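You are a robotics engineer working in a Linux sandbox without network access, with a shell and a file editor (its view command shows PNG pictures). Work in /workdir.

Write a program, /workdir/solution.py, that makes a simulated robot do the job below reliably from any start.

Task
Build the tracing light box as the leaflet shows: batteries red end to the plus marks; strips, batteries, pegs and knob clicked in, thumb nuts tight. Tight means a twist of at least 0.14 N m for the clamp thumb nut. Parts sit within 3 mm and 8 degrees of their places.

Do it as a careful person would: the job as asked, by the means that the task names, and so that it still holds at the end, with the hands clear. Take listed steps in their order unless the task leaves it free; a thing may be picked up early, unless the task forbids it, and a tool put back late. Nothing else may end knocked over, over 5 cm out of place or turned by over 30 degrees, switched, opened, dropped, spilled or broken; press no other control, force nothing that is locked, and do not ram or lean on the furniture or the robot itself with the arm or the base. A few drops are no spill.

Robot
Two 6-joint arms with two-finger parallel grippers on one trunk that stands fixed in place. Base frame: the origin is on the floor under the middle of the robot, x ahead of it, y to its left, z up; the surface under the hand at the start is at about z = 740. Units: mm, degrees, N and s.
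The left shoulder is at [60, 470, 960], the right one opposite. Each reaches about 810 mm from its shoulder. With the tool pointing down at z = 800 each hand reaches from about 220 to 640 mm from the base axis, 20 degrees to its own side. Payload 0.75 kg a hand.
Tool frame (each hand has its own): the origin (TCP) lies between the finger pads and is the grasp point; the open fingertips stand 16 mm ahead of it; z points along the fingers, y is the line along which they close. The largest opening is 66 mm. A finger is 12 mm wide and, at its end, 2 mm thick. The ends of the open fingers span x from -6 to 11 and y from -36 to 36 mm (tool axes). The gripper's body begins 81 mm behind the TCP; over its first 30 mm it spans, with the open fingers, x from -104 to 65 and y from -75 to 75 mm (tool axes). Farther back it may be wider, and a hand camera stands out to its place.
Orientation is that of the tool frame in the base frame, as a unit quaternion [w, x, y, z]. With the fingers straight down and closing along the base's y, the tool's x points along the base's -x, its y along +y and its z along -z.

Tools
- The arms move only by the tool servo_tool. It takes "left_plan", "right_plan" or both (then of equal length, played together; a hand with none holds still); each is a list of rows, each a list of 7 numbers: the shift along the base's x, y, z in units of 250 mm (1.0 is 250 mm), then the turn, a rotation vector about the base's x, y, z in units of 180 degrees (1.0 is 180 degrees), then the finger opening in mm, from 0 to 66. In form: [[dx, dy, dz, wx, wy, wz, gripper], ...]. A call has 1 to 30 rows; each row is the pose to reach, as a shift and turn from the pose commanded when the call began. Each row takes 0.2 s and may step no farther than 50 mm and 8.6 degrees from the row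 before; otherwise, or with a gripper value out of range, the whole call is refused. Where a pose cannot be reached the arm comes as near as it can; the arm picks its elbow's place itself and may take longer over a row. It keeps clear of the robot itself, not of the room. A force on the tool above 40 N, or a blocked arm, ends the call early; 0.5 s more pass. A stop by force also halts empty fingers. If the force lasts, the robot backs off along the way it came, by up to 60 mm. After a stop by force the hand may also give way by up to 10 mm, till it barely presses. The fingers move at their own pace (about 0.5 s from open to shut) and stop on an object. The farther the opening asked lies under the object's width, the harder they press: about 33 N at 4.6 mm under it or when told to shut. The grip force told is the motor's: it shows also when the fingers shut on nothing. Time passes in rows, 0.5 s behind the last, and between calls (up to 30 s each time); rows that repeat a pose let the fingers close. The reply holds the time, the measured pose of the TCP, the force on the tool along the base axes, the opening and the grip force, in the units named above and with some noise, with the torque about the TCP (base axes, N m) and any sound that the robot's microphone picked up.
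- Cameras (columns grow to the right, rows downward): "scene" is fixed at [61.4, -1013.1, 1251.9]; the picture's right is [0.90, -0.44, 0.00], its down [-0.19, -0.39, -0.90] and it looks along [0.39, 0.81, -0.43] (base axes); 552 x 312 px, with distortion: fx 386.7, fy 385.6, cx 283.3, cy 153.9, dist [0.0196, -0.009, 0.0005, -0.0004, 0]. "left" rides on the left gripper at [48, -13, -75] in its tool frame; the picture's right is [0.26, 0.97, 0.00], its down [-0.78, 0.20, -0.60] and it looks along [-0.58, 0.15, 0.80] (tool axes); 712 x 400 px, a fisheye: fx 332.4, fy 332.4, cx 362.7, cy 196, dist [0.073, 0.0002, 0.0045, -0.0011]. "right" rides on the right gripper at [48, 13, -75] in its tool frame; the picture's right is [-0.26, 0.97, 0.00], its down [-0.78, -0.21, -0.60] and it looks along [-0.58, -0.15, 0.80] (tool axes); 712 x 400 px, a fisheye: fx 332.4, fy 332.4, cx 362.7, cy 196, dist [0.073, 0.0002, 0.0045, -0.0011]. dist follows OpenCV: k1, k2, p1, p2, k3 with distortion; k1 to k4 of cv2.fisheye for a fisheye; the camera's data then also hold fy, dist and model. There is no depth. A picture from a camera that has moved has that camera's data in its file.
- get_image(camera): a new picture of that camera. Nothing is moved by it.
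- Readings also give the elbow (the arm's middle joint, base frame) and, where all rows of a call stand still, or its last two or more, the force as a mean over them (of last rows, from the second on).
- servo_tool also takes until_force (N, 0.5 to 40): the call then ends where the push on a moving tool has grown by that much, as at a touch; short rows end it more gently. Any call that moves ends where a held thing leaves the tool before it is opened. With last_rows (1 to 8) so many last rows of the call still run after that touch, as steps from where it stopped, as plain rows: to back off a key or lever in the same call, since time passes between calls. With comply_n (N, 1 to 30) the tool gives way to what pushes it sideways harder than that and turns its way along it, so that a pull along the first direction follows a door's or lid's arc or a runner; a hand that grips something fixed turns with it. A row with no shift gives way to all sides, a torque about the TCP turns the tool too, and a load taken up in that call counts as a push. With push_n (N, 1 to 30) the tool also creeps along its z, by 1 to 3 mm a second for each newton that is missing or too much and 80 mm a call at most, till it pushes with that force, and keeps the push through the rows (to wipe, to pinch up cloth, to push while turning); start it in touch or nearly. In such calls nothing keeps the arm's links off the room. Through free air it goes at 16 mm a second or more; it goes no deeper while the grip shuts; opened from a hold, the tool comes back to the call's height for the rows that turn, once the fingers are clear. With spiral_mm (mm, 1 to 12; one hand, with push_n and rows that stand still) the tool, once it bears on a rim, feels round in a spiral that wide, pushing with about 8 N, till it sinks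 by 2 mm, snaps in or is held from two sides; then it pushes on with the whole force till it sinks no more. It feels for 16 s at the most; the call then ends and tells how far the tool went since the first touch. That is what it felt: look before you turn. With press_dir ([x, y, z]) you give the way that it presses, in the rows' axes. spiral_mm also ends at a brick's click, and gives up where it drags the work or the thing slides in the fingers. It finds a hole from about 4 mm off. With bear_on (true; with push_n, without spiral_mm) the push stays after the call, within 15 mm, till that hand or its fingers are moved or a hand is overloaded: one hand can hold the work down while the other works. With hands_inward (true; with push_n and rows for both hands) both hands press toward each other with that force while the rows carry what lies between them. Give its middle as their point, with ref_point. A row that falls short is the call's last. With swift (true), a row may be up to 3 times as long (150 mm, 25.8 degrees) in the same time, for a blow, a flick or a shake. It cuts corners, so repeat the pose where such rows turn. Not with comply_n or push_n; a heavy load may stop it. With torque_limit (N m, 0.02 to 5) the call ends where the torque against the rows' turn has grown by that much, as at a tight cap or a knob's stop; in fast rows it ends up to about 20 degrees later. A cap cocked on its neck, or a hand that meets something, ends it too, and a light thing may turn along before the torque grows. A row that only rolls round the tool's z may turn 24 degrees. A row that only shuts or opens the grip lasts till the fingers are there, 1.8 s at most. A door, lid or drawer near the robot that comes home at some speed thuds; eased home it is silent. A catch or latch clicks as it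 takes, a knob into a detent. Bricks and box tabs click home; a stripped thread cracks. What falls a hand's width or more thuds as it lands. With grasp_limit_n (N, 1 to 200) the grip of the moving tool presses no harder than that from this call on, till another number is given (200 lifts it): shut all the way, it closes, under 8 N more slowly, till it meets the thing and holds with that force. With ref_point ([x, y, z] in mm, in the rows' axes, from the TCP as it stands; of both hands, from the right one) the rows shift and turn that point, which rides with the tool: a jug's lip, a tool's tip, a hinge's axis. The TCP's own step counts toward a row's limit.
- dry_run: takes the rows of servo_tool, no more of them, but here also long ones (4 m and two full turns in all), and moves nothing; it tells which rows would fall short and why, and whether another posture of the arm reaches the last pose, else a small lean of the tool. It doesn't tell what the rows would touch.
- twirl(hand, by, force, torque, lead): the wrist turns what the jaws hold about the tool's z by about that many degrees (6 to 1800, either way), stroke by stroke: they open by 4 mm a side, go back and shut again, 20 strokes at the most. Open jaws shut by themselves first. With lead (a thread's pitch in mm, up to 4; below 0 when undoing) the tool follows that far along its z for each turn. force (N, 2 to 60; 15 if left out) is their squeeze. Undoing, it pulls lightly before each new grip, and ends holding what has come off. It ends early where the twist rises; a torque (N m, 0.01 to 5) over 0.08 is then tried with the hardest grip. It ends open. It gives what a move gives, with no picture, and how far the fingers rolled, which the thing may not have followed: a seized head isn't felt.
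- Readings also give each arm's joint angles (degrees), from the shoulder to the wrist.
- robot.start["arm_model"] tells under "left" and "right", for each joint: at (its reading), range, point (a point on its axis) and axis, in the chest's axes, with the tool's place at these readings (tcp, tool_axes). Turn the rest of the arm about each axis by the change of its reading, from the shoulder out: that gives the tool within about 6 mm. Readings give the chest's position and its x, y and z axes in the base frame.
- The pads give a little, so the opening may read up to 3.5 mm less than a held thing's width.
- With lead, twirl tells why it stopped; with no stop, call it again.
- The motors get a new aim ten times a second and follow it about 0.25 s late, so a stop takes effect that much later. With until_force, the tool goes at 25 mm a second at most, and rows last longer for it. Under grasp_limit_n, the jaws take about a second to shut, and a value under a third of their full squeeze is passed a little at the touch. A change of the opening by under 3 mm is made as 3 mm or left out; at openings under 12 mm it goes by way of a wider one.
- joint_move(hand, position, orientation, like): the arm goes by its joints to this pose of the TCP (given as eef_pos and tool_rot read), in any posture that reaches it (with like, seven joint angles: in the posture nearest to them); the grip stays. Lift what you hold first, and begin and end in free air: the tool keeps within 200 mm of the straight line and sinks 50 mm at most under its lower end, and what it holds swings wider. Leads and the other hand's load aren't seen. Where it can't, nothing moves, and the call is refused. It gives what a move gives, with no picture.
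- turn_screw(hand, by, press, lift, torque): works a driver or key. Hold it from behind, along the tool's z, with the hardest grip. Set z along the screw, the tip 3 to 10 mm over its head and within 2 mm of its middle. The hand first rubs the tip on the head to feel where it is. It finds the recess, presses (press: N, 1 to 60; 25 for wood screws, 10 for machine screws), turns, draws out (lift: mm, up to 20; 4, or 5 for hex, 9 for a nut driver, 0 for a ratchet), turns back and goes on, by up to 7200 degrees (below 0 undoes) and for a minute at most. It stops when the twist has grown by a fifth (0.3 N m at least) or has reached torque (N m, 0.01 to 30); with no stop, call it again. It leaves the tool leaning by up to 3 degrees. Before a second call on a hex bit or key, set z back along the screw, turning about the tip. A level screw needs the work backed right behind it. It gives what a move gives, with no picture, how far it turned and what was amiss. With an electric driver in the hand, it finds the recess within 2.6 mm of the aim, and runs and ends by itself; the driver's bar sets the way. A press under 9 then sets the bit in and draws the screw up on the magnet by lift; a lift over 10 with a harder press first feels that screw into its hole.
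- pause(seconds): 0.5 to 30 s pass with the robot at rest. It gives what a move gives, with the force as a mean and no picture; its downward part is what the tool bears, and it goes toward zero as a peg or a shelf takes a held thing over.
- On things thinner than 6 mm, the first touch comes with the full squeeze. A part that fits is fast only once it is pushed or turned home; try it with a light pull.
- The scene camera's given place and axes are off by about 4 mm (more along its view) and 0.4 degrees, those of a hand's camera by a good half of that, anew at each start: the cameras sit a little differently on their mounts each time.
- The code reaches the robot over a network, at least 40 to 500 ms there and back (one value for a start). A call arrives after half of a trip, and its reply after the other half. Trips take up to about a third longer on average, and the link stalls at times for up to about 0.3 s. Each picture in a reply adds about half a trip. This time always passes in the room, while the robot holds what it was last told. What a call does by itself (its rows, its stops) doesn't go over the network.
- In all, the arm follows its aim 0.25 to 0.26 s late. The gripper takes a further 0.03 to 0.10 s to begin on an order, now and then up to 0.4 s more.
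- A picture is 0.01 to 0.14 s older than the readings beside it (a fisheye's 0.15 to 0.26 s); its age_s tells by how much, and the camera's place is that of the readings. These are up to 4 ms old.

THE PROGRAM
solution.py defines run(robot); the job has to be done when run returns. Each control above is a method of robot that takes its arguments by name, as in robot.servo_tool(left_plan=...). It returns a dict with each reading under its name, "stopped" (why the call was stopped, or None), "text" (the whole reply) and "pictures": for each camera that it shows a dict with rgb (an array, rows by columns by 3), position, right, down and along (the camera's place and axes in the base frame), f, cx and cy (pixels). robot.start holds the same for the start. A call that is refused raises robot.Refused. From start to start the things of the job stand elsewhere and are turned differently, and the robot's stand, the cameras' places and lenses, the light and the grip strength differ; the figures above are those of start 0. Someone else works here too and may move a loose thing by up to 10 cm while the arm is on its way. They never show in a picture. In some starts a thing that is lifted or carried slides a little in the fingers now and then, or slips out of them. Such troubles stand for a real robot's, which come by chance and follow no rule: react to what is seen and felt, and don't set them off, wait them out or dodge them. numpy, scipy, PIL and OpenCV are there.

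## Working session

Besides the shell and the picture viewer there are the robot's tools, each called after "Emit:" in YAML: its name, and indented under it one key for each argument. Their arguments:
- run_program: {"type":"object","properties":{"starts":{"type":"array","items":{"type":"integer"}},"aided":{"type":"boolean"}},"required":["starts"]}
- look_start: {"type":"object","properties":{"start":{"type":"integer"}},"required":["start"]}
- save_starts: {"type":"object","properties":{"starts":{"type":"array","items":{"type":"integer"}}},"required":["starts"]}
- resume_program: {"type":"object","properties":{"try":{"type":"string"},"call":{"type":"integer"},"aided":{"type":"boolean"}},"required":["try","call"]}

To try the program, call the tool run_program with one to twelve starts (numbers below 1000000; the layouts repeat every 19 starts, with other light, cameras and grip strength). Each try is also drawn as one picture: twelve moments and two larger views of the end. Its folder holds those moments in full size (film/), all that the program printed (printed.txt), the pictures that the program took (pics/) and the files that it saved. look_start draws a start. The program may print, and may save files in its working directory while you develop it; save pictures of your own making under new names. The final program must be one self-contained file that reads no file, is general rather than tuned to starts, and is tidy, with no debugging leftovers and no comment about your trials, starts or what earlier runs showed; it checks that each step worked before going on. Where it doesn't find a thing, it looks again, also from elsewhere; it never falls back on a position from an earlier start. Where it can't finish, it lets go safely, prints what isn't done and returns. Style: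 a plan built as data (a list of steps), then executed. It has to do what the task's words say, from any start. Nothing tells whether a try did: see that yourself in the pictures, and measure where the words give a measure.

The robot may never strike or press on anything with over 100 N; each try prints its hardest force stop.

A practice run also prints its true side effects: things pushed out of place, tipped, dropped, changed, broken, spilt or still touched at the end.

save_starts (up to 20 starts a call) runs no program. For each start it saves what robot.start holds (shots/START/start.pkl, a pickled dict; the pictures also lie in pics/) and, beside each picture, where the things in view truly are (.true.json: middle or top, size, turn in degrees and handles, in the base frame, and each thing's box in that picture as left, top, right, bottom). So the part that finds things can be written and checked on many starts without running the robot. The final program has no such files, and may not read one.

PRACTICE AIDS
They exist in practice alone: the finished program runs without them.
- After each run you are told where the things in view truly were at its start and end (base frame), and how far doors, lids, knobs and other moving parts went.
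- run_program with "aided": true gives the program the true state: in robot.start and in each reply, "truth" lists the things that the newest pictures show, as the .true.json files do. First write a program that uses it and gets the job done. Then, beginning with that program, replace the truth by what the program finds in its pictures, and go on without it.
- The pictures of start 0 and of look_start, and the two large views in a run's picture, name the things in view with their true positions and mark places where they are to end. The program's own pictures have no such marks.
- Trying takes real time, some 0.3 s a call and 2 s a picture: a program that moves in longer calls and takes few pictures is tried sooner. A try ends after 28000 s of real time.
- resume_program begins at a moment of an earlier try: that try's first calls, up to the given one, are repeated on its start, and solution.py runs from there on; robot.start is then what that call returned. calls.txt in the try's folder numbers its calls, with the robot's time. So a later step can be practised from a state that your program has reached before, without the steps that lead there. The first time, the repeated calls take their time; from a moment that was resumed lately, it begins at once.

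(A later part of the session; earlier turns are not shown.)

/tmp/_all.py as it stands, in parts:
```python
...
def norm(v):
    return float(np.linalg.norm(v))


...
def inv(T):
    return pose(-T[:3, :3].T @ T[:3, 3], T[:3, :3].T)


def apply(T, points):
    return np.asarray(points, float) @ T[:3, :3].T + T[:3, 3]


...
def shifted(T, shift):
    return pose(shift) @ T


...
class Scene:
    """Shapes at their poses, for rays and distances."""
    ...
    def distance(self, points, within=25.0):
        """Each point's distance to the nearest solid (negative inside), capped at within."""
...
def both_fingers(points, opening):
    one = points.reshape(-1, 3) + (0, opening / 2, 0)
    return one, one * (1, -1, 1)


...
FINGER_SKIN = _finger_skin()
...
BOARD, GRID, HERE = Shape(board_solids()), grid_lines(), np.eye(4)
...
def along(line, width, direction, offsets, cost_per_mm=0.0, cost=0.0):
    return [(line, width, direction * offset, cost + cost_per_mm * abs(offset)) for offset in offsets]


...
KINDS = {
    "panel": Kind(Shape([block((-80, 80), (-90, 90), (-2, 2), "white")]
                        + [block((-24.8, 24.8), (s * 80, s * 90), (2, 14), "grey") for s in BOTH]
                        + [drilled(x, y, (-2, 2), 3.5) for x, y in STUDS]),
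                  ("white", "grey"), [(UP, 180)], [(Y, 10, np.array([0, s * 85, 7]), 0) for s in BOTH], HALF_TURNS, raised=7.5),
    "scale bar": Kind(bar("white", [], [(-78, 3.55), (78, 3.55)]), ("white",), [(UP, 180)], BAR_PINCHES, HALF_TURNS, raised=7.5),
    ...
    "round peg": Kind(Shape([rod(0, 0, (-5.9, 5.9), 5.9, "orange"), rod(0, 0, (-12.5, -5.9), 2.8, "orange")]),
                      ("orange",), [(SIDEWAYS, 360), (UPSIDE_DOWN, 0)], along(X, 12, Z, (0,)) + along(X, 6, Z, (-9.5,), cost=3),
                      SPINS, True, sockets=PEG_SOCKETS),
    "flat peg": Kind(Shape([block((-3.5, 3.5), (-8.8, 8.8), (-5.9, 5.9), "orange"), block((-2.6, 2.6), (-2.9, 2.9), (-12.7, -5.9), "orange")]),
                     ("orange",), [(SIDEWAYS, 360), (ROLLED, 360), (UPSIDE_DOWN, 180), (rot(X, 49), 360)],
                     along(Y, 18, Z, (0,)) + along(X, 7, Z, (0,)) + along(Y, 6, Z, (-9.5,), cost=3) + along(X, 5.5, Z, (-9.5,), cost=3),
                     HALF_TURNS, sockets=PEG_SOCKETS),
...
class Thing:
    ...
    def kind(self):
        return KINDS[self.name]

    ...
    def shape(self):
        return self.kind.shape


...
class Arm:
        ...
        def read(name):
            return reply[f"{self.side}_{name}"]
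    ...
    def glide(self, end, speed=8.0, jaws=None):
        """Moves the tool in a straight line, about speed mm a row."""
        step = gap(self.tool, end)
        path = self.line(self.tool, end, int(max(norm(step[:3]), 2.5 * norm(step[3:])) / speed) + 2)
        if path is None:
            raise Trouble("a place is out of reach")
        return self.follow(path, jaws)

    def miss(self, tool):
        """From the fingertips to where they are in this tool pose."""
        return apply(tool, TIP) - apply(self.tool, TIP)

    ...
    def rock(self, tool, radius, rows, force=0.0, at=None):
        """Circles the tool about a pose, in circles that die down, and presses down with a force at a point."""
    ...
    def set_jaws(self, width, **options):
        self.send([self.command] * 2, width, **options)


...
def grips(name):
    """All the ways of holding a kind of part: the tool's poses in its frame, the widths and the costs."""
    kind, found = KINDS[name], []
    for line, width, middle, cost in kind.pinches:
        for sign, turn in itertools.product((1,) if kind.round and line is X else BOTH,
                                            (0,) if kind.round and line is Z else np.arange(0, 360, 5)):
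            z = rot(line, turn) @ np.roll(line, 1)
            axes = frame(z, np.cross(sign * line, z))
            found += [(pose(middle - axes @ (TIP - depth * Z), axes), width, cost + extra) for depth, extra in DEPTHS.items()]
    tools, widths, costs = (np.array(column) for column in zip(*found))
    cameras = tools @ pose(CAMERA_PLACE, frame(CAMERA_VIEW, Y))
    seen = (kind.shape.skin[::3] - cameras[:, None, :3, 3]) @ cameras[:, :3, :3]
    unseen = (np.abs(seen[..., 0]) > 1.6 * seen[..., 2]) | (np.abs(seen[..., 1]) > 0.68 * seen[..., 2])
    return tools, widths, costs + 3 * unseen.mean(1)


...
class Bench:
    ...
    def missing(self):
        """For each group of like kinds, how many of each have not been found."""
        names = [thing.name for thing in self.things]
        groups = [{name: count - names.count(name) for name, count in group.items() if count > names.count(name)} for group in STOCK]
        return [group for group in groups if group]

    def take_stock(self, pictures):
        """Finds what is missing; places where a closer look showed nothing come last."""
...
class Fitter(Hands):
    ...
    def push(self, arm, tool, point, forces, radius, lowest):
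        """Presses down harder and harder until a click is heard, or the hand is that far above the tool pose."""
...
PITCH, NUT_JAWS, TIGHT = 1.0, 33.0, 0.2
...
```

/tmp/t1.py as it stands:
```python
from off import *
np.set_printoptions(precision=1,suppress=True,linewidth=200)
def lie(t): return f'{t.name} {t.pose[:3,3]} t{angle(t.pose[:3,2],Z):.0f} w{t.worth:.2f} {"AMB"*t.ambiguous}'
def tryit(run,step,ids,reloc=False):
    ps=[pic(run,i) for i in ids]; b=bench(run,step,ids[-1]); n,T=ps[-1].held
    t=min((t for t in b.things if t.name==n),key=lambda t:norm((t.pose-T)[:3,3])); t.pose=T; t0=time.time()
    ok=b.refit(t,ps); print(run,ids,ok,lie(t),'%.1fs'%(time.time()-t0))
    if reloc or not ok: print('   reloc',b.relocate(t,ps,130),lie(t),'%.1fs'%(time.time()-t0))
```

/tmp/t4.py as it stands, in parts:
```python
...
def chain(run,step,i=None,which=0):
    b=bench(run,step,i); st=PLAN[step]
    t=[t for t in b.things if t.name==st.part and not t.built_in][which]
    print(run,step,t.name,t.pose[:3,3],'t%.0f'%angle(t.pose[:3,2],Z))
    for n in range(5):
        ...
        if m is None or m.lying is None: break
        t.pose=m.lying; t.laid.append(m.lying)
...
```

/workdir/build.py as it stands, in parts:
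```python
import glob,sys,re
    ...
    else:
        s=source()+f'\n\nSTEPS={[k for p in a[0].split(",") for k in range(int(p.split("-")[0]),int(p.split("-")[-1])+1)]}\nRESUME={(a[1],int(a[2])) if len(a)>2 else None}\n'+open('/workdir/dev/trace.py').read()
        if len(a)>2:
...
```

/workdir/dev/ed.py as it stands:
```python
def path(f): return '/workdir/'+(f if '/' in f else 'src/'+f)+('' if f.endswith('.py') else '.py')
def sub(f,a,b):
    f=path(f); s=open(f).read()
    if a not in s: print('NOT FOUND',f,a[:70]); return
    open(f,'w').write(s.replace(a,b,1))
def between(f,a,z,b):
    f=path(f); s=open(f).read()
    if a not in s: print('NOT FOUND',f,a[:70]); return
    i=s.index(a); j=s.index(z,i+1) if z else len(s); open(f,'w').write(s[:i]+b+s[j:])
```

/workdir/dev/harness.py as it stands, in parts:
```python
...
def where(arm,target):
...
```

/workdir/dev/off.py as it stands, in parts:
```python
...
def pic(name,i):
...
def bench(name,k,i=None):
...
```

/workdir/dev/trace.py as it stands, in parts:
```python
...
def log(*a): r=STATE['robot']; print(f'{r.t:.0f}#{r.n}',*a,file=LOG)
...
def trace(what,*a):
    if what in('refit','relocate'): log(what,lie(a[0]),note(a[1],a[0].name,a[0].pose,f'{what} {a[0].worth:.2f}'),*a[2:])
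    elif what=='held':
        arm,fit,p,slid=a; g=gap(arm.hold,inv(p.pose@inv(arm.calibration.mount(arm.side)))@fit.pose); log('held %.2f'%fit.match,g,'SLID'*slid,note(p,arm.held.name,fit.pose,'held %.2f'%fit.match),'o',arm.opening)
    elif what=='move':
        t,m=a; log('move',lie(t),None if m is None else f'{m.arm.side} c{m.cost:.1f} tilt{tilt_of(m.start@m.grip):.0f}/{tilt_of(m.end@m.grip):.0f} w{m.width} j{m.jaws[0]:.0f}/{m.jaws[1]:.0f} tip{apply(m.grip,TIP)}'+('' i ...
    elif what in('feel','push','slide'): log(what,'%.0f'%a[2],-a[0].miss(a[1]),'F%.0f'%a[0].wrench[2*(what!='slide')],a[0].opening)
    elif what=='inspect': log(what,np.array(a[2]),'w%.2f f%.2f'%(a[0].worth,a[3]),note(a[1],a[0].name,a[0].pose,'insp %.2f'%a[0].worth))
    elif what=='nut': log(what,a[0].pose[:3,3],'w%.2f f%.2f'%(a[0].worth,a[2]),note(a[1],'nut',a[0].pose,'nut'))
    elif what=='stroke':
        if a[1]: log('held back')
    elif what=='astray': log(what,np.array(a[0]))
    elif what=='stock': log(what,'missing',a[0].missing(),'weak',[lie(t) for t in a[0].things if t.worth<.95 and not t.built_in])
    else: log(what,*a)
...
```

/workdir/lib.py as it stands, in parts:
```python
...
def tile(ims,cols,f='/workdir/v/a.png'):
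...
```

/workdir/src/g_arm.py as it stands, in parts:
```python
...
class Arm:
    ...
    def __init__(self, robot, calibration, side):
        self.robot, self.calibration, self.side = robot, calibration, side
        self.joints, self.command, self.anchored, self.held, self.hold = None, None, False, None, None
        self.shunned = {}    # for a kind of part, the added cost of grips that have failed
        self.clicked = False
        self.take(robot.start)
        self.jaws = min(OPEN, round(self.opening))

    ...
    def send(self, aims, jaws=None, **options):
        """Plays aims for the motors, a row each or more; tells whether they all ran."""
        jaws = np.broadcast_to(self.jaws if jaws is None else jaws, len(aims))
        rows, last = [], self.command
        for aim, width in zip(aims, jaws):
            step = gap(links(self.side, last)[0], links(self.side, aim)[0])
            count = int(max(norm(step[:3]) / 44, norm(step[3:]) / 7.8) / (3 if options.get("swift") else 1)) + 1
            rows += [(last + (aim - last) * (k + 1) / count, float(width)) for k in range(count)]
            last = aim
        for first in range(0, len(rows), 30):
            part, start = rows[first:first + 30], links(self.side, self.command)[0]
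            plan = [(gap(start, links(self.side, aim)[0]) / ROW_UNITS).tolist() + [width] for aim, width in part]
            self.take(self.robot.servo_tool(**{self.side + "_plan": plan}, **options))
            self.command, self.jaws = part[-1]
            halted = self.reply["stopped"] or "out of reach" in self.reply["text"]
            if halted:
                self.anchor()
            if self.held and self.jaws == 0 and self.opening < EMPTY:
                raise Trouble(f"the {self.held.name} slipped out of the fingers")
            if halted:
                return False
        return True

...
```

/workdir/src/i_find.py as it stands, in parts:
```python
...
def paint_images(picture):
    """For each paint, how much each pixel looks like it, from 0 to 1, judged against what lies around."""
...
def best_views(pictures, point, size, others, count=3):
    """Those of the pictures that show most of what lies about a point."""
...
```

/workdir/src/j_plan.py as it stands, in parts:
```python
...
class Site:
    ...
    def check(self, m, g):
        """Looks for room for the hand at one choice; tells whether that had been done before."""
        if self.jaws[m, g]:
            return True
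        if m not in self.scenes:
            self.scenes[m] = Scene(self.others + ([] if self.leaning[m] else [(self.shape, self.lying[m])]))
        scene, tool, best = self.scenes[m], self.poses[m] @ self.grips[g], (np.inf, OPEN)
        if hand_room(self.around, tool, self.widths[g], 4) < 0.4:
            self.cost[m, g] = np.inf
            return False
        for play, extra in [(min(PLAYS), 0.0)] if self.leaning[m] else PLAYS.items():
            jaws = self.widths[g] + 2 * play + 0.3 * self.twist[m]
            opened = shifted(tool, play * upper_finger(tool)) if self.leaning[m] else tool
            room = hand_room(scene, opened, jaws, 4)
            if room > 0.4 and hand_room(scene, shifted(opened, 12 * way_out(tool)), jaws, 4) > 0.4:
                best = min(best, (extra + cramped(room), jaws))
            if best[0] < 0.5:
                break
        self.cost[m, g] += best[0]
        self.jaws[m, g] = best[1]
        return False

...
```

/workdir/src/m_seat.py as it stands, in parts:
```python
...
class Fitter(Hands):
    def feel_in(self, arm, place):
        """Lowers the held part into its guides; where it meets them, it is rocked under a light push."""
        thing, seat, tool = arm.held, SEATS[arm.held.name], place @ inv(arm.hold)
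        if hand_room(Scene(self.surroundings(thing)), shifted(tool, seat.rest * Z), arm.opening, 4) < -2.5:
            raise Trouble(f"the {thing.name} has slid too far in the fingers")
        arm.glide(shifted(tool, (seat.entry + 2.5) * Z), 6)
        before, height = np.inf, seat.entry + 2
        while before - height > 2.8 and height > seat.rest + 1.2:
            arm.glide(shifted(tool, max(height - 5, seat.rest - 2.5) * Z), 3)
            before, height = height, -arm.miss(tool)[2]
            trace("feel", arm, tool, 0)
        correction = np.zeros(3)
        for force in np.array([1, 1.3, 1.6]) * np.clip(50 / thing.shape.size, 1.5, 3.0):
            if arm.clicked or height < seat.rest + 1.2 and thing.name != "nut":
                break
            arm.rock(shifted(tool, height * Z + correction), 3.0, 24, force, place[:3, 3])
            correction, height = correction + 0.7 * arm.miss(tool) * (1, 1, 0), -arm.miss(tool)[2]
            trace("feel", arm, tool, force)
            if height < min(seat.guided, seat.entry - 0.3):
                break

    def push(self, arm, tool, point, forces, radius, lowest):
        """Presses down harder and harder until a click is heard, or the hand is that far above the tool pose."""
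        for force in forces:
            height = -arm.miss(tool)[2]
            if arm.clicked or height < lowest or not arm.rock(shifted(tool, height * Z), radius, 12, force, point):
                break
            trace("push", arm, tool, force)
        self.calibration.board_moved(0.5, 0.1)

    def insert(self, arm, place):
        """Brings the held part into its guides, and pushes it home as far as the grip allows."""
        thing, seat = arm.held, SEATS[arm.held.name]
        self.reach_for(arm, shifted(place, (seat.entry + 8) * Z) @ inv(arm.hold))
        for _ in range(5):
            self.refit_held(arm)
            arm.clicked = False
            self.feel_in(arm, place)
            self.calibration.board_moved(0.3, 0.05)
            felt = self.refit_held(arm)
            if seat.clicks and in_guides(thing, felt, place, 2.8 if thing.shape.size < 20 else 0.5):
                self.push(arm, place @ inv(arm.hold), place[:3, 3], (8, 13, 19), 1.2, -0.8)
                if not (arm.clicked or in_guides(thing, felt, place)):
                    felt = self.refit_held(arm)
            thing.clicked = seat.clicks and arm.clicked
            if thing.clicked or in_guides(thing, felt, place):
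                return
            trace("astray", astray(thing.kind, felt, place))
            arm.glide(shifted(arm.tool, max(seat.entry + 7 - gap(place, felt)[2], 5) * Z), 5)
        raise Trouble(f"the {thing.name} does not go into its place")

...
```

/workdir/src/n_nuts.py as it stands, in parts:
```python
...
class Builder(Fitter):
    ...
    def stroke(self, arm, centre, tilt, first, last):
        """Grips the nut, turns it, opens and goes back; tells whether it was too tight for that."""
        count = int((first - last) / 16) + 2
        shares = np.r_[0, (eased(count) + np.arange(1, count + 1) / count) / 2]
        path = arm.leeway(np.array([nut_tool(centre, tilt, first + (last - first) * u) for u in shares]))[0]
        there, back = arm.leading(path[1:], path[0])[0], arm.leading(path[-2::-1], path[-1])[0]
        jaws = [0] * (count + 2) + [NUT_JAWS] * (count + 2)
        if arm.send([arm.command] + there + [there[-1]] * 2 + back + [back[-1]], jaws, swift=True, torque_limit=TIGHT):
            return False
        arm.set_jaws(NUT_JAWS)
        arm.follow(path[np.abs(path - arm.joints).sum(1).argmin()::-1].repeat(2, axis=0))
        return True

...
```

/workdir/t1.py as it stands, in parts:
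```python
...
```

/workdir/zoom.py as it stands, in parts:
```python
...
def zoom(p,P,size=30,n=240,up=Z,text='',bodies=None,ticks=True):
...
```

View /workdir/v/a.png

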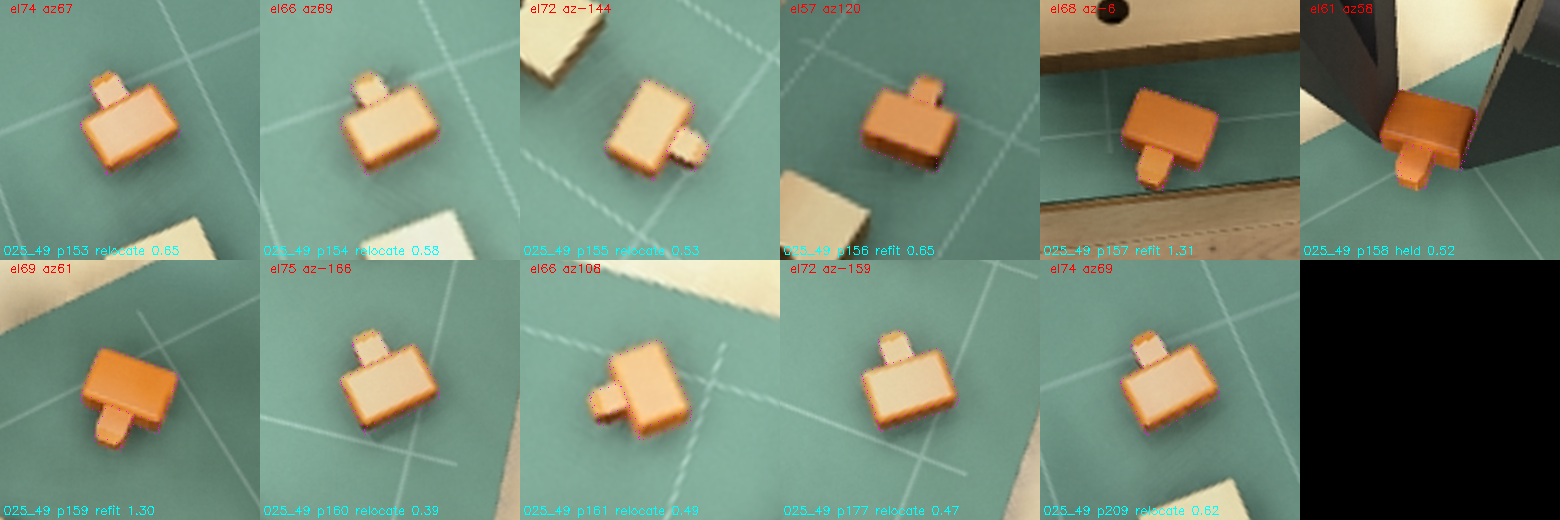

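```bash
cd /workdir; ls runs | tail -30 | tr '\n' ' '; cat > /tmp/t7.py <<'EOF'
exec(open('/tmp/t1.py').read())
import sys
for run in sys.argv[1:]:
    b=bench(run,0); ps=[pic(run,i) for i in range(10)]; ref=bench(run,1); b.leaflet=ref.leaflet
    b.things=[t for t in ref.things if 'peg' not in t.name or t.name=='peg bar']
    t0=time.time(); b.take_stock(ps); print(run,'%.0fs'%(time.time()-t0),b.missing()); print('   new',[lie(t) for t in b.things if t.name in('flat peg','round peg')]); print('   old',[lie(t) for t in ref.things if t.name in('flat peg','round peg')])
EOF
./py /tmp/t7.py 025_41 025_44 025_46 025_47 025_49 023_26 023_27 023_29 023_38 023_45 2>&1 | tail -40
```

```text
012_start0 013_start0 014_start0 015_start0 016_start0 017_start0 018_start0 019_start0 020_start0 021_start19 021_start23 021_start26 022_start19 022_start23 022_start26 022_start29 023_start20 023_start21 023_start22 023_start24 023_start25 023_start27 023_start38 023_start45 024_start45 025_start41 025_start44 025_start46 025_start47 025_start49 025_41 4s []
   new ['round peg [-141.2  -47.8    5.8] t90 w1.20 ', 'flat peg [116.1  -7.9  -3.7] t180 w1.14 ', 'flat peg [-175.4   89.1    3.8] t90 w1.03 ']
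   old ['round peg [-141.2  -47.8    5.8] t91 w1.16 ', 'flat peg [116.1  -8.   -3.7] t180 w1.14 ', 'flat peg [-175.4   89.1    3.9] t90 w0.75 ']
025_44 4s []
   new ['flat peg [-162.2   42.3    4.3] t90 w1.12 ', 'round peg [-219.6  -80.8    4.6] t91 w0.99 ', 'flat peg [-10.4 154.2   4.1] t90 w0.91 ']
   old ['flat peg [-162.1   42.2    4.4] t90 w0.82 ', 'flat peg [-10.1 154.2   4. ] t90 w0.74 ', 'round peg [-219.8  -81.4    7.2] t93 w0.63 ']
025_46 3s []
   new ['round peg [-211.1 -211.     5.7] t91 w1.22 ', 'flat peg [-209.    19.2    3.8] t90 w1.04 ', 'flat peg [-221.    47.9    3.9] t88 w1.00 ']
   old ['round peg [-211.4 -211.2    6. ] t91 w1.14 ', 'flat peg [-208.8   19.4    4.2] t90 w1.00 ', 'flat peg [-220.9   48.3    5.3] t93 w0.96 ']
025_47 5s [{'flat peg': 1}]
   new ['flat peg [ 37.  112.2   3.8] t90 w1.21 ', 'round peg [-94.7 234.1   6.1] t91 w1.18 ']
   old ['flat peg [ 37.  112.2   3.7] t90 w1.23 ', 'round peg [-95.1 234.1   6.5] t91 w1.20 ', 'flat peg [  0.4 125.8   3.5] t90 w0.95 ']
025_49 6s []
   new ['flat peg [-179.9   98.1    4.1] t90 w1.08 ', 'flat peg [-213.5   46.2    3.9] t88 w1.05 ', 'round peg [-185.   -55.9   14.7] t0 w0.73 ']
   old ['round peg [-184.8  -56.    14.7] t0 w0.86 ', 'flat peg [-179.9   98.2    3.6] t90 w0.79 ', 'flat peg [-213.5   46.1    3.8] t87 w0.66 ']
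Traceback (most recent call last):
  File "/tmp/t7.py", line 4, in <module>
    b=bench(run,0); ps=[pic(run,i) for i in range(10)]; ref=bench(run,1); b.leaflet=ref.leaflet
  File "/workdir/dev/off.py", line 13, in bench
    b,_=startbench(0); d=pickle.load(open(f'{rundir(name)}/ck{k}.pkl','rb')); b.calibration.__dict__.update(d['cal']); b.things=[Thing(**t) for t in d['things']]; b.leaflet=d['leaflet']
                                             ~~~~~~^^^^^^
  File "/workdir/dev/off.py", line 8, in rundir
    def rundir(name): return glob.glob(f'/workdir/runs/{name.replace("_","*_start")}')[0]
                             ~~~~~~~~~~~~~~~~~~~~~~~~~~~~~~~~~~~~~~~~~~~~~~~~~~~~~~~~~^^^
IndexError: list index out of range
```

```bash
cd /workdir; cat > /tmp/t8.py <<'EOF'
exec(open('/tmp/t1.py').read())
from zoom import *
ims=[]
for run,pt in (('025_47',(0.4,125.8,3)),('025_49',(-185,-56,14))):
    ps=[pic(run,i) for i in range(10)]
    for p,_ in best_views(ps,np.array(pt,float),12,[]):
        ims.append(zoom(p,np.array(pt,float),110,250,ticks=False))
        o=paint_images(p)['orange']; q=copy(p); q.rgb=np.dstack([(255*o).astype(np.uint8)]*3); q.image=q.rgb.astype(np.float32)
        ims.append(zoom(q,np.array(pt,float),110,250,ticks=False))
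tile(ims,6)
EOF
./py /tmp/t8.py
```

```text
(no output)
```

View /workdir/v/a.png

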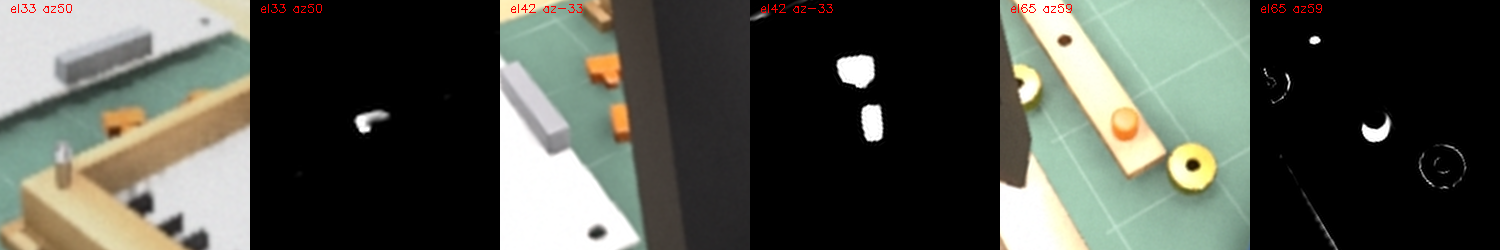

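```bash
cd /workdir; for r in runs/02[2-5]*; do grep -A8 -E "move (flat|round) peg.* w(6|5.5)\.?0? j" $r/log.txt | grep -E "move|miss|TROUBLE|held " | sed "s/^/${r#runs/} /; s/  */ /g; s/\[ /[/g" | cut -c1-170; done | head -70
```

```text
023_start38 1807#732 move flat peg [-211.9 22.5 3.4] t90 w1.22 left c17.7 tilt5/13 w6.0 j24/19 tip[-1. 0. -9.4] LAY[-200. 119.] lean18
023_start38 1828#738 miss [0.5 -0.9 0.9]
023_start38 1830#740 TROUBLE the fingers missed the flat peg
023_start38 1838#745 move flat peg [-158. 54.4 4.2] t90 w1.10 right c11.4 tilt5/5 w18.0 j25/31 tip[-1. 0. -0.1] LAY[-200. -177.] lean0
023_start38 1855#750 miss [0.6 -0.2 -1. ]
023_start38 1862#754 held 0.51 [-0. -0.1 1.3 -0. -1. 0. ] p150 m0.76 o 16.8
023_start38 2342#944 move flat peg [-211.6 22.5 3. ] t90 w1.29 left c17.4 tilt5/13 w6.0 j24/19 tip[0.5 0. -9.5] LAY[-200. 119.] lean18
023_start38 2358#948 move flat peg [-210.5 -6. 3.4] t90 w1.34 right c9.6 tilt0/0 w18.0 j31/31 tip[-1. 0. -0.] LAY[-200. -177.] lean0
023_start38 2377#953 miss [-0.1 0.8 -1.1]
023_start38 2384#957 held 0.53 [0. -0.1 0.7 -0. -2.2 -0.1] p186 m0.74 o 16.8
025_start41 2128#835 move flat peg [-175.1 89. 3.9] t90 w1.07 left c16.8 tilt30/12 w6.0 j19/13 tip[-1.7 0. -10.5] LAY[-152. 215.] t90 lean18 on9
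025_start41 2139#839 miss [0.6 -0.2 0.6]
025_start41 2141#841 TROUBLE the fingers missed the flat peg
025_start41 2158#850 move flat peg [-174.4 90.3 4. ] t91 w1.19 left c16.8 tilt29/12 w6.0 j19/13 tip[1.7 0. -10.5] LAY[-152. 215.] t90 lean18 on9
025_start41 2178#857 miss [0.2 0.1 0.1]
025_start41 2180#859 TROUBLE the fingers missed the flat peg
025_start41 2197#868 move flat peg [-174.6 90.4 3.9] t90 w1.17 left c17.0 tilt10/8 w6.0 j24/13 tip[1. 0. -9.3] LAY[-72. 303.] t90 lean18 on9
025_start41 2207#872 miss [0.1 -0.4 -0.6]
025_start41 2210#874 TROUBLE the fingers missed the flat peg
025_start46 1758#706 move flat peg [-208.8 19.4 4.2] t90 w1.00 left c17.0 tilt1/18 w6.0 j24/13 tip[-2.5 0. -9.5] LAY[-72. 303.] t90 lean18 on9
025_start46 1777#712 miss [-0.3 -1.1 0.7]
025_start46 1780#714 TROUBLE the fingers missed the flat peg
025_start46 1787#719 move flat peg [-220.9 48.3 5.3] t93 w0.96 left c11.4 tilt7/10 w18.0 j31/31 tip[1. 0. 0.2] LAY[-72. 303.] t90 lean0 on9
025_start46 1795#723 miss [0.6 1.3 0. ]
025_start46 1808#728 held 0.49 [0. 0.1 -0.7 0. -2. 0.1] p149 m0.74 o 16.9
025_start46 1931#779 move flat peg [-208.2 19.8 3.6] t89 w1.16 left c19.0 tilt1/18 w6.0 j24/13 tip[-1. 0. -9.5] LAY[-72. 303.] t90 lean18 on10
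025_start46 1942#783 miss [0.4 -1.3 1. ]
025_start46 1944#785 TROUBLE the fingers missed the flat peg
025_start46 1951#790 move flat peg [-208. 19.4 3.1] t88 w1.22 left c19.0 tilt2/18 w6.0 j24/13 tip[1. 0. -9.5] LAY[-72. 303.] t90 lean18 on10
025_start46 1959#794 miss [1.2 -0.7 0.1]
025_start46 1961#796 TROUBLE the fingers missed the flat peg
025_start46 2017#828 stock missing [] weak ['flat peg [-205.6 21. 4. ] t92 w0.93']
025_start46 2017#828 move flat peg [-205.6 21. 4. ] t92 w0.93 right c18.8 tilt4/13 w6.0 j24/13 tip[-2.5 0. -9.3] LAY[-152. -129.] t90 lean18 on10
025_start46 2029#832 miss [0.8 -0.4 0.2]
025_start46 2032#834 TROUBLE the fingers missed the flat peg
025_start46 2040#839 move flat peg [-205.3 20.8 3.1] t91 w1.15 left c19.1 tilt1/18 w6.0 j24/13 tip[-1. 0. -9.5] LAY[-72. 303.] t90 lean18 on10
025_start46 2058#845 miss [1.3 0.1 -0.3]
025_start46 2065#849 held 0.52 [-2.6 0. -3.1 0. -0.9 -0.1] SLID p177 m0.72 o 4.6
025_start46 2077#856 move flat peg [-71.9 299.7 3.8] t90 w1.31 left c10.6 tilt45/45 w18.0 j31/31 tip[1.4 0. 1.4]
025_start46 2094#863 miss [0.4 -0.5 0.3]
025_start47 1752#742 move flat peg [37. 112.2 3.7] t90 w1.23 left c17.6 tilt20/2 w6.0 j24/13 tip[-0.9 0. -9.2] LAY[-72. 303.] t90 lean18 on9
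025_start47 1764#746 miss [-0.5 -1.1 -0.1]
025_start47 1765#747 > stopped in row 2 (left hand): the held thing left the tool; the commanded pose is now the measured one
025_start47 1767#749 TROUBLE the fingers missed the flat peg
025_start47 1782#758 move flat peg [49.5 104.6 3.5] t90 w1.21 left c12.6 tilt15/15 w18.0 j25/31 tip[1. 0. 0.3] LAY[-104. 215.] t90 lean0 on9
```

```bash
cd /workdir; cat > /tmp/e.py <<'EOF'
from ed import *
sub('j_plan',"""    return tools, widths, costs + 3 * unseen.mean(1)
""","""    itself = Scene([(kind.shape, HERE)])
    clash = [itself.distance(apply(tool, np.vstack(both_fingers(FINGER_SKIN[::2], width + 2.4))), 1).min() < 0.8 for tool, width in zip(tools, widths)]
    return tools, widths, np.where(clash, np.inf, costs + 3 * unseen.mean(1))
""")
sub('e_things',"along(X, 6, Z, (-9.5,), cost=3),\n","along(X, 6, Z, (-10, -13.2), cost=3),\n")
sub('e_things',"along(Y, 6, Z, (-9.5,), cost=3) + along(X, 5.5, Z, (-9.5,), cost=3)","along(Y, 6, Z, (-10, -13.2), cost=3) + along(X, 5.5, Z, (-13.2,), cost=3)")
EOF
./py /tmp/e.py; cat > /tmp/t9.py <<'EOF'
from lib import *
for n in KINDS:
    t0=time.time(); T,w,c=grips(n); print(n,len(c),'%.1fs'%(time.time()-t0),[(float(x),int(np.isinf(c[w==x]).sum()),int((w==x).sum())) for x in np.unique(w)])
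EOF
./py /tmp/t9.py; cat /tmp/t4.py
```

```text
panel 2016 0.2s [(10.0, 1692, 2016)]
scale bar 7056 0.7s [(20.0, 0, 7056)]
peg bar 7056 0.8s [(20.0, 0, 7056)]
battery 2520 0.3s [(14.0, 0, 2520)]
strip 6048 0.7s [(12.0, 0, 3024), (13.0, 0, 3024)]
nut 518 0.1s [(13.0, 0, 14), (20.6, 0, 504)]
round peg 1512 0.2s [(6.0, 678, 1008), (12.0, 0, 504)]
flat peg 5040 0.5s [(5.5, 134, 1008), (6.0, 1470, 2016), (7.0, 0, 1008), (18.0, 0, 1008)]
knob 518 0.1s [(16.0, 0, 14), (22.0, 0, 504)]
from off import *
import resource
np.set_printoptions(precision=1,suppress=True,linewidth=200)
def show(t,m): return None if m is None else f'{m.arm.side} c{m.cost:.1f} tilt{tilt_of(m.start@m.grip):.0f}/{tilt_of(m.end@m.grip):.0f} w{m.width} j{m.jaws[0]:.0f}/{m.jaws[1]:.0f} tip{apply(m.grip,TIP)}'+('' if m.lying is None else f' LAY{m.lying[:2,3]} t{angle(m.lying[:3,2],Z):.0f} lean{askew(t.kind,m.end):.0f} on{m.onward:.1f}')
def chain(run,step,i=None,which=0):
    b=bench(run,step,i); st=PLAN[step]
    t=[t for t in b.things if t.name==st.part and not t.built_in][which]
    print(run,step,t.name,t.pose[:3,3],'t%.0f'%angle(t.pose[:3,2],Z))
    for n in range(5):
        t0=time.time(); m=next_move(b.arms.values(),t,st.place,b.surroundings(t),n<2); print('   ',show(t,m),'%.1fs'%(time.time()-t0),resource.getrusage(0).ru_maxrss//1000)
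        if m is None or m.lying is None: break
        t.pose=m.lying; t.laid.append(m.lying)
if __name__=='__main__':
    chain('023_45',10); chain('023_45',10,183); chain('023_27',10); chain('023_25',18); chain('023_20',19); chain('023_20',20); chain('023_45',6)
```

```bash
cd /workdir; grep -h "move panel" runs/025*/log.txt | sed 's/  */ /g' | cut -c1-130; cat > /tmp/t9.py <<'EOF'
exec(open('/tmp/t4.py').read().split("if __name__")[0])
for r in ('025_41','025_44','025_46','025_47','025_49'): chain(r,11)
chain('025_41',20); chain('025_46',19); chain('025_46',20); chain('025_47',19); chain('025_47',19,None,1); chain('023_38',19);chain('023_38',19,None,1)
EOF
./py /tmp/t9.py | sed 's/  */ /g'
```

```text
868#386 move panel [ 36.4 251.4 9.9] t0 w1.30 left c2.8 tilt0/0 w10 j23/23 tip[ 0. -85. 4.5]
871#408 move panel [ 30.6 302.8 6.5] t7 w1.34 left c2.5 tilt7/0 w10 j23/23 tip[ 0. -85. 4.5]
877#410 move panel [ 31.2 302.2 5.6] t6 w1.00 left c2.7 tilt6/0 w10 j23/23 tip[ 0. -85. 4.5]
783#369 move panel [ 11.1 224.5 10. ] t0 w1.11 left c2.3 tilt0/0 w10 j23/23 tip[ 0. -85. 4.5]
793#384 move panel [ 22. 246.5 10.4] t1 w1.36 left c2.2 tilt1/0 w10 j23/23 tip[ 0. -85. 4.5]
872#367 move panel [ 31.4 310.1 5.8] t6 w1.37 left c2.4 tilt6/0 w10 j23/23 tip[ 0. -85. 4.5]
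879#369 move panel [ 54.2 318.5 2.3] t6 w1.42 left c2.6 tilt6/0 w10 j23/23 tip[ 0. -85. 4.5]
025_41 11 panel [ 36.4 251.4 9.9] t0
 left c2.8 tilt0/0 w10 j23/23 tip[ 0. -85. 4.5] 0.3s 122
025_44 11 panel [ 30.6 302.8 6.5] t7
 left c2.5 tilt7/0 w10 j23/23 tip[ 0. -85. 4.5] 0.0s 122
025_46 11 panel [ 11.1 224.5 10. ] t0
 left c2.3 tilt0/0 w10 j23/23 tip[ 0. -85. 4.5] 0.0s 122
025_47 11 panel [ 22. 246.5 10.4] t1
 left c2.2 tilt1/0 w10 j23/23 tip[ 0. -85. 4.5] 0.0s 122
025_49 11 panel [ 31.4 310.1 5.8] t6
 left c2.4 tilt6/0 w10 j23/23 tip[ 0. -85. 4.5] 0.0s 122
025_41 20 flat peg [-175.1 89. 3.9] t90
 left c14.5 tilt0/0 w6.0 j13/19 tip[ 2.5 0. -13.2] LAY[-72. 303.] t90 lean0 on8.7 1.4s 122
 left c8.7 tilt50/40 w18.0 j31/31 tip[1.3 0. 1.5] 1.1s 122
025_46 19 flat peg [-208.8 19.4 4.2] t90
 left c16.5 tilt10/10 w6.0 j19/19 tip[ 2. 0. -12.9] LAY[-72. 303.] t90 lean0 on8.6 1.4s 130
 left c8.6 tilt50/40 w18.0 j31/31 tip[1.3 0. 1.5] 1.1s 130
025_46 20 flat peg [-208.2 19.8 3.6] t89
 left c17.9 tilt9/10 w6.0 j19/19 tip[ 2. 0. -12.9] LAY[-72. 303.] t90 lean0 on10.1 1.5s 133
 left c10.1 tilt50/40 w18.0 j31/31 tip[1.3 0. 1.5] 1.2s 133
025_47 19 flat peg [ 37. 112.2 3.7] t90
 left c15.5 tilt15/3 w6.0 j13/13 tip[ -1. 0. -12.9] LAY[-72. 303.] t90 lean18 on9.0 0.9s 135
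 left c9.0 tilt50/40 w18.0 j31/31 tip[1.3 0. 1.5] 1.1s 135
025_47 19 flat peg [ 0.4 125.8 3.5] t90
 left c10.0 tilt40/50 w18.0 j31/31 tip[-1.5 0. 1.3] 0.9s 135
023_38 19 flat peg [-211.9 22.5 3.4] t90
 right c14.9 tilt0/0 w6.0 j19/19 tip[ 1. 0. -13.2] LAY[ -40. -385.] t90 lean0 on9.5 1.1s 135
 right c9.5 tilt50/40 w18.0 j31/31 tip[1.3 0. 1.5] 0.8s 135
023_38 19 flat peg [-158. 54.4 4.2] t90
 right c12.2 tilt5/5 w18.0 j25/31 tip[ 1. 0. -0.1] LAY[-136. -385.] t90 lean0 on9.4 1.2s 135
 right c9.3 tilt50/40 w18.0 j31/31 tip[1.3 0. 1.5] 1.1s 135
```

```bash
cd /workdir; ./lg 025_49 11 | head -60; ./lg 025_44 10 | tail -45
```

```text
872#367 ===== 11 lay on the diffuser panel
872#367 move panel [31.4 310.1 5.8] t6 w1.37 left c2.4 tilt6/0 w10 j23/23 tip[0. -85. 4.5]
879#369 refit panel [31.4 310.1 5.8] t6 w0.57 p85 m0.57
879#369 relocate panel [54.2 318.5 2.3] t6 w0.57 p85 m0.57 True
879#369 refit panel [54.2 318.5 2.3] t6 w1.42 p85 m0.57
879#369 move panel [54.2 318.5 2.3] t6 w1.42 left c2.6 tilt6/0 w10 j23/23 tip[0. -85. 4.5]
883#371 NOREG p86 0.00
883#371 refit panel [53.4 318.7 2.7] t6 w1.39 p86 m0.00
888#373 miss [-1.2 0.3 -0.2]
897#377 held 0.75 [0.7 0.3 7.8 -2. 0.4 0.7] SLID p87 m0.85 o 9.3
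903#379 feel 0 [6.9 13. 17.4] F6 9.3
909#380 feel 2 [6.5 13. 17.4] F3 9.3
915#381 feel 2 [6.3 12.8 17.3] F1 9.6
921#382 feel 2 [6.4 12.5 16.7] F5 9.6
921#383 held 0.75 [2.7 0.2 -0.1 -0.5 0.6 1.6] p88 m0.86 o 9.6
921#383 astray [15.5 18.8 2.7]
924#385 held 0.76 [-2.5 0.1 1.3 -0.6 -1. -1.4] p89 m0.84 o 9.3
930#387 feel 0 [7.4 13.7 16.9] F4 9.3
933#388 feel 0 [8. 13.4 16.9] F8 9.3
939#389 feel 2 [-0.6 -0.7 14.8] F-0 9.3
945#390 feel 2 [-1.2 0.2 11.3] F-1 9.3
951#391 feel 2 [-1.2 0.3 6.7] F-2 9.3
951#392 held 0.74 [-0.9 -0.3 -2.1 1. -0.9 -0.5] p90 m0.85 o 9.3
951#392 astray [1.1 9.6 0.7]
954#394 held 0.78 [-0. -0. -0.1 0.1 0.2 -0. ] p91 m0.85 o 9.3
959#396 feel 0 [-0.8 0.1 13.5] F-1 9.3
961#397 feel 0 [-0.6 0.5 6.4] F-2 9.3
963#398 feel 0 [-1.4 0.5 -0.4] F-0 9.3
963#399 held 0.72 [-0.6 -0. -0. 0.1 0. -0.4] p92 m0.86 o 9.3
972#405 inspect [1.2 -0. 0.5] w1.40 f0.69 p93 m0.83
738#354 ===== 10 click in LED strip 5
738#354 move strip [-120.6 -433.4 -3.3] t0 w1.43 right c3.7 tilt0/0 w12 j25/25 tip[0. 0. -2.5] LAY[-136. -129.] t0 lean0 on2
746#357 refit strip [-121.9 -433.1 -0.1] t5 w1.51 p86 m0.75
750#359 miss [1.2 0.2 0.3]
761#364 held 0.57 [-0.1 0.3 0.4 -0.5 -0.5 0.3] p87 m0.54 o 11.0
771#370 refit strip [-135. -128.7 7.3] t1 w1.62 p88 m0.63
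771#370 move strip [-135. -128.7 7.3] t1 w1.62 left c2.3 tilt16/15 w12 j25/25 tip[0.6 0. -2.4]
783#373 refit strip [-134.7 -128.4 7.3] t4 w1.58 p89 m0.64
787#375 miss [-0.1 0.3 -0.3]
796#379 held 0.55 [1.2 0.2 -2.5 -4.4 1.6 1.1] SLID p90 m0.57 o 11.0
800#381 feel 0 [1.7 0.4 10. ] F4 11.0
806#382 feel 2 [-1.6 1.2 5.7] F-1 11.0
812#383 feel 2 [-1.3 0.8 3.3] F2 11.0
812#384 held 0.57 [0.3 -0.1 -0.6 -0.4 0.8 0.2] p91 m0.58 o 11.0
812#384 astray [2.1 4.9 1.5]
814#386 held 0.58 [0.4 -0.1 -0.7 -0.2 0.4 -0.1] p92 m0.55 o 11.0
818#388 feel 0 [2. 0.7 9.6] F4 11.0
824#389 feel 2 [0.2 1.3 7.7] F-0 11.0
830#390 feel 2 [-1.2 0.7 7.6] F3 11.0
835#391 feel 2 [-0.9 0.4 7.1] F3 11.0
835#392 held 0.58 [-0.2 0. -0.1 -0. -3.2 0.4] p93 m0.59 o 11.0
835#392 astray [0.8 9.9 3. ]
838#394 held 0.58 [-2.3 0.3 4.3 0.3 -3.4 0.2] SLID p94 m0.56 o 11.0
842#396 feel 0 [1.6 -0.2 6.3] F3 11.0
844#397 feel 0 [1.6 -0. 6.1] F6 11.0
850#398 feel 2 [0.7 1.2 4.5] F1 11.0
856#399 feel 2 [0.2 1.2 0.3] F0 11.0
856#400 held 0.58 [0.5 0. -0.9 -0.1 0.6 -0.2] p95 m0.58 o 11.0
859#401 push 8 [0.4 0.6 0.8] F9 11.0
863#402 > heard: snap
863#402 push 13 [0.2 0.8 -0.3] F12 11.0
871#408 inspect [0.9 2.8 1.3] w1.53 f0.58 p96 m0.61
```

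```bash
cd /workdir; ls runs/025_start46 | head -50 | tr '\n' ' '; ./lg 025_46 16 | tail -32; ./lg 025_49 14 | tail -14; grep -h -B1 "held back" runs/025*/log.txt | grep -c "left the tool";  grep -h "held back" runs/025*/log.txt | wc -l
```

```text
calls.txt ck0.pkl ck1.pkl ck10.pkl ck11.pkl ck12.pkl ck13.pkl ck14.pkl ck15.pkl ck16.pkl ck17.pkl ck18.pkl ck19.pkl ck2.pkl ck20.pkl ck21.pkl ck22.pkl ck23.pkl ck3.pkl ck4.pkl ck5.pkl ck6.pkl ck7.pkl ck8.pkl ck9.pkl film film.png log.txt pics pk printed.txt solution.py 1319#563 ===== 16 screw on thumb nut 3
1319#563 move nut [-158. 61. 6.1] t1 w1.40 left c1.0 tilt15/15 w20.6 j34/34 tip[0. -1. -2.4]
1323#565 refit nut [-157.5 61.2 5.7] t2 w1.53 p122 m0.67
1328#567 miss [0.1 -1.4 0.2]
1335#571 held 0.43 [-0.3 0.1 0.6 -0.1 -3.2 0. ] p123 m0.54 o 19.6
1339#573 feel 0 [0.9 -0.1 4.3] F5 19.1
1345#574 feel 3 [0.2 0.5 4.2] F-1 18.9
1345#575 held 0.49 [0.1 0. -1.2 -0. 3.5 0. ] p124 m0.63 o 18.9
1345#575 first turn 84
1356#582 inspect [0.7 4.3 2.7] w1.43 f0.54 p125 m0.61
1356#582 strokes right 0 174.0 -66.0
1371#586 nut [-69.5 -77.6 50.9] w1.39 f0.48 p126 m0.58
1410#594 nut [-69.6 -77.9 50.3] w1.42 f0.53 p127 m0.57
1447#601 nut [-69.5 -77.8 48.3] w1.45 f0.57 p128 m0.57
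1460#604 nut [-69.6 -77.7 47.6] w1.49 f0.60 p129 m0.56
1480#607 > stopped in row 16 (right hand): the held thing left the tool; the commanded pose is now the measured one
1494#612 nut [-69.9 -78. 47. ] w1.49 f0.63 p130 m0.54
1494#612 held back
1499#613 > stopped in row 10 (right hand): the held thing left the tool; the commanded pose is now the measured one
1509#618 nut [-69.9 -77.9 46.6] w1.50 f0.62 p131 m0.47
1509#618 held back
1168#482 nut [69.8 -78.5 51. ] w1.47 f0.51 p110 m0.70
1187#486 nut [69.7 -78.3 50.2] w1.46 f0.50 p111 m0.74
1206#490 nut [69.8 -78. 49.6] w1.49 f0.55 p112 m0.76
1226#494 nut [69.8 -78. 48.7] w1.50 f0.56 p113 m0.77
1233#496 nut [69.8 -78.1 48.5] w1.49 f0.54 p114 m0.76
1240#498 nut [69.8 -78.1 48.2] w1.48 f0.54 p115 m0.76
1247#500 nut [69.8 -78.2 48. ] w1.47 f0.52 p116 m0.74
1254#502 nut [69.9 -78. 47.7] w1.50 f0.54 p117 m0.76
1258#503 > stopped in row 6 (left hand): the torque grew by the amount asked; the commanded pose is now the measured one
1265#507 nut [69.6 -78. 47.5] w1.52 f0.56 p118 m0.72
1265#507 held back
1268#508 > stopped in row 4 (left hand): the held thing left the tool; the commanded pose is now the measured one
1274#512 nut [69.8 -78. 47.6] w1.49 f0.53 p119 m0.72
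1274#512 held back
0
40
```

```bash
cd /workdir; cat runs/025_start46/printed.txt | head; grep -h "stopped in row" runs/02[2-5]*/log.txt | sed 's/.*hand): //; s/;.*//' | sort | uniq -c; for r in runs/02[2-5]*; do echo -n "${r#runs/}: "; awk '/=====/{s=$3; if(s>=14&&s<=17) printf " |%s",s} s>=14&&s<=17&&/stopped in row/{ printf " %s%s",(/torque/?"T":/left the/?"L":"?"),$6}' $r/log.txt; echo; done
```

```text
done
      7 the held thing left the tool
     88 the torque grew by the amount asked
022_start19: 
022_start23:  |14 T3 T3 |15 T3 |16 T6 |17 T19 T5
022_start26: 
022_start29:  |14 T11 T5 |15 T9 T4 |16 T4 |17 T5 T6
023_start20:  |14 T10 T7 |15 T10 T4 |16 T8 T5 |17 T6 T4
023_start21:  |14 T10 T6 |15 T5 T6 |16 T5 T5 |17 T5 T6
023_start22: 
023_start24:  |14 T4 T4 |15 T6 L5 |16 T4 T5 |17 T8 T6
023_start25:  |14 T5 T4 |15 T4 T5 |16 T18 T7 |17 T5 T6
023_start27: 
023_start38:  |14 T8 T4 |15 T6 L5 |16 T4 T4 |17 T19 T4
023_start45: 
024_start45: 
025_start41:  |14 T4 T4 |15 T19 T5 |16 T4 T4 |17 T4 T5
025_start44:  |14 T5 T6 |15 T4 T5 |16 T5 T7 |17 T5 T6
025_start46:  |14 T5 T5 |15 T13 T10 |16 L16 L10 |17 T5 T5
025_start47:  |14 T6 T3 |15 T6 T4 |16 T7 T5 |17 T8 T7
025_start49:  |14 T6 L4 |15 T5 T6 |16 T6 T4 |17 T5 T6
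```

```bash
cd /workdir; cat > /tmp/e.py <<'EOF'
from ed import *
sub('g_arm',"""        self.clicked = False
        self.take""","""        self.clicked, self.stopped = False, ""
        self.take""")
sub('g_arm',"""            halted = self.reply["stopped"] or "out of reach" in self.reply["text"]
""","""            self.stopped = self.reply["stopped"] or ""
            halted = self.stopped or "out of reach" in self.reply["text"]
""")
sub('n_nuts',"""            return False
        arm.set_jaws(NUT_JAWS)
""","""            return False
        too_tight = "torque" in arm.stopped
        arm.set_jaws(NUT_JAWS)
""")
sub('n_nuts',""".repeat(2, axis=0))
        return True""",""".repeat(2, axis=0))
        return too_tight""")
between('m_seat',"        arm.glide(shifted(tool, (seat.entry + 2.5) * Z), 6)\n","    def push(","""        if norm(arm.miss(tool)[:2]) > 5:
            arm.glide(shifted(tool, (seat.entry + 12) * Z), 6)
        arm.glide(shifted(tool, (seat.entry + 2.5) * Z), 6)
        before, height = np.inf, seat.entry + 2
        while before - height > 2.8 and height > seat.rest + 1.2:
            arm.glide(shifted(tool, max(height - 5, seat.rest - 2.5) * Z), 3)
            before, height = height, -arm.miss(tool)[2]
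            trace("feel", arm, tool, 0)
        correction, forces = np.zeros(3), list(np.array([1, 1.3, 1.6]) * np.clip(50 / thing.shape.size, 1.5, 3.0))
        while forces and not (arm.clicked or height < seat.rest + 1.2 and thing.name != "nut"):
            arm.rock(shifted(tool, height * Z + correction), 3.0, 24, forces[0], place[:3, 3])
            correction, before, height = correction + 0.7 * arm.miss(tool) * (1, 1, 0), height, -arm.miss(tool)[2]
            trace("feel", arm, tool, forces[0])
            if height < min(seat.guided - 1.2, seat.entry - 0.3):
                break
            if before - height < 1.5:
                forces.pop(0)

""")
sub('m_seat',"shifted(place, (seat.entry + 8) * Z) @ inv(arm.hold))","shifted(place, (seat.entry + 7 + thing.shape.size / 12) * Z) @ inv(arm.hold))")
EOF
./py /tmp/e.py; grep -n "stopped" runs/025_start46/calls.txt | head -3; ./lg 025_41 10 | grep -v -E "feel|push|miss" | head -60
```

```text
692#309 ===== 10 click in LED strip 5
692#309 move strip [-99.2 -438.8 -4.2] t179 w1.25 right c38.8 tilt1/50 w12 j25/19 tip[0. 0. 1.] LAY[-160. -153.] t90 lean40 on32
701#312 refit strip [-103. -440. -2.] t177 w1.45 p69 m0.67
713#318 held 0.60 [0.3 -0.3 2. 0.3 -2.5 -0.2] p70 m0.64 o 11.9
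726#325 refit strip [-156.7 -157.3 5.1] t93 w1.34 p71 m0.57
726#325 move strip [-156.7 -157.3 5.1] t93 w1.34 right c11.0 tilt4/52 w13 j26/20 tip[-0. -1. 0.] LAY[-160. -153.] t0 lean38 on4
732#327 refit strip [-155.1 -158. 4.2] t179 w1.46 p72 m0.66
732#327 move strip [-155.1 -158. 4.2] t179 w1.46 right c39.4 tilt9/51 w12 j25/19 tip[-0.2 0. 1. ] LAY[-160. -153.] t90 lean40 on32
736#329 refit strip [-162.4 -164.1 3.5] t178 w1.42 p73 m0.70
736#329 move strip [-162.4 -164.1 3.5] t178 w1.42 right c39.9 tilt9/51 w12 j25/19 tip[-0.2 0. 1. ] LAY[-160. -153.] t90 lean40 on32
739#331 refit strip [-156.2 -158.1 4.3] t176 w1.38 p74 m0.68
739#331 move strip [-156.2 -158.1 4.3] t176 w1.38 right c39.9 tilt8/51 w12 j25/19 tip[-0.2 0. 1. ] LAY[-160. -153.] t90 lean40 on32
742#333 refit strip [-155.8 -158.1 4.8] t179 w1.46 p75 m0.70
758#340 held 0.72 [-0.7 -0.6 2.5 0.7 -4.5 -0.6] p76 m0.55 o 10.9
770#347 refit strip [-160. -153. 5.8] t90 w0.49 AMB p77 m0.55
770#347 relocate strip [-161.3 -163.4 5.7] t89 w0.49 AMB p77 m0.55 True
770#347 refit strip [-161.5 -163.1 5.5] t89 w1.35 p77 m0.55
770#347 move strip [-161.5 -163.1 5.5] t89 w1.35 right c11.1 tilt1/52 w13 j26/20 tip[-25. 1. 0.] LAY[-160. -153.] t0 lean38 on4
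777#349 refit strip [-161.5 -163.5 5.5] t90 w1.43 p78 m0.65
791#355 held 0.55 [-0.4 0.3 0.2 -0. -0.3 0.3] p79 m0.64 o 11.9
804#362 refit strip [-156.1 -156.9 6.8] t3 w1.56 p80 m0.56
804#362 move strip [-156.1 -156.9 6.8] t3 w1.56 left c4.0 tilt16/15 w12 j25/25 tip[0.6 0. -2.4]
816#365 refit strip [-156. -157.2 7.5] t1 w1.63 p81 m0.66
832#372 held 0.44 [-0.3 0.4 0.3 -0.4 0. 0.6] p82 m0.54 o 10.9
849#377 held 0.46 [-0. 0. 0.1 -0.3 1.1 0.5] p83 m0.54 o 10.9
860#380 > heard: snap
868#386 inspect [1.3 3.7 3. ] w1.30 f0.48 p84 m0.59
```

```bash
cd /workdir; cat > /tmp/e.py <<'EOF'
from ed import *
sub('g_arm','''self.clicked, self.stopped = False, ""''','''self.clicked = self.resisted = False''')
sub('g_arm',"""            self.stopped = self.reply["stopped"] or ""
            halted = self.stopped or "out of reach" in self.reply["text"]
""","""            self.resisted = "torque grew" in self.reply["text"]
            halted = self.reply["stopped"] or "out of reach" in self.reply["text"]
""")
sub('n_nuts','''too_tight = "torque" in arm.stopped''','''too_tight = arm.resisted''')
sub('dev/trace',"log('held back')","log('held back')")
EOF
./py /tmp/e.py; python build.py 0-23
```

```text
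(no output)
```

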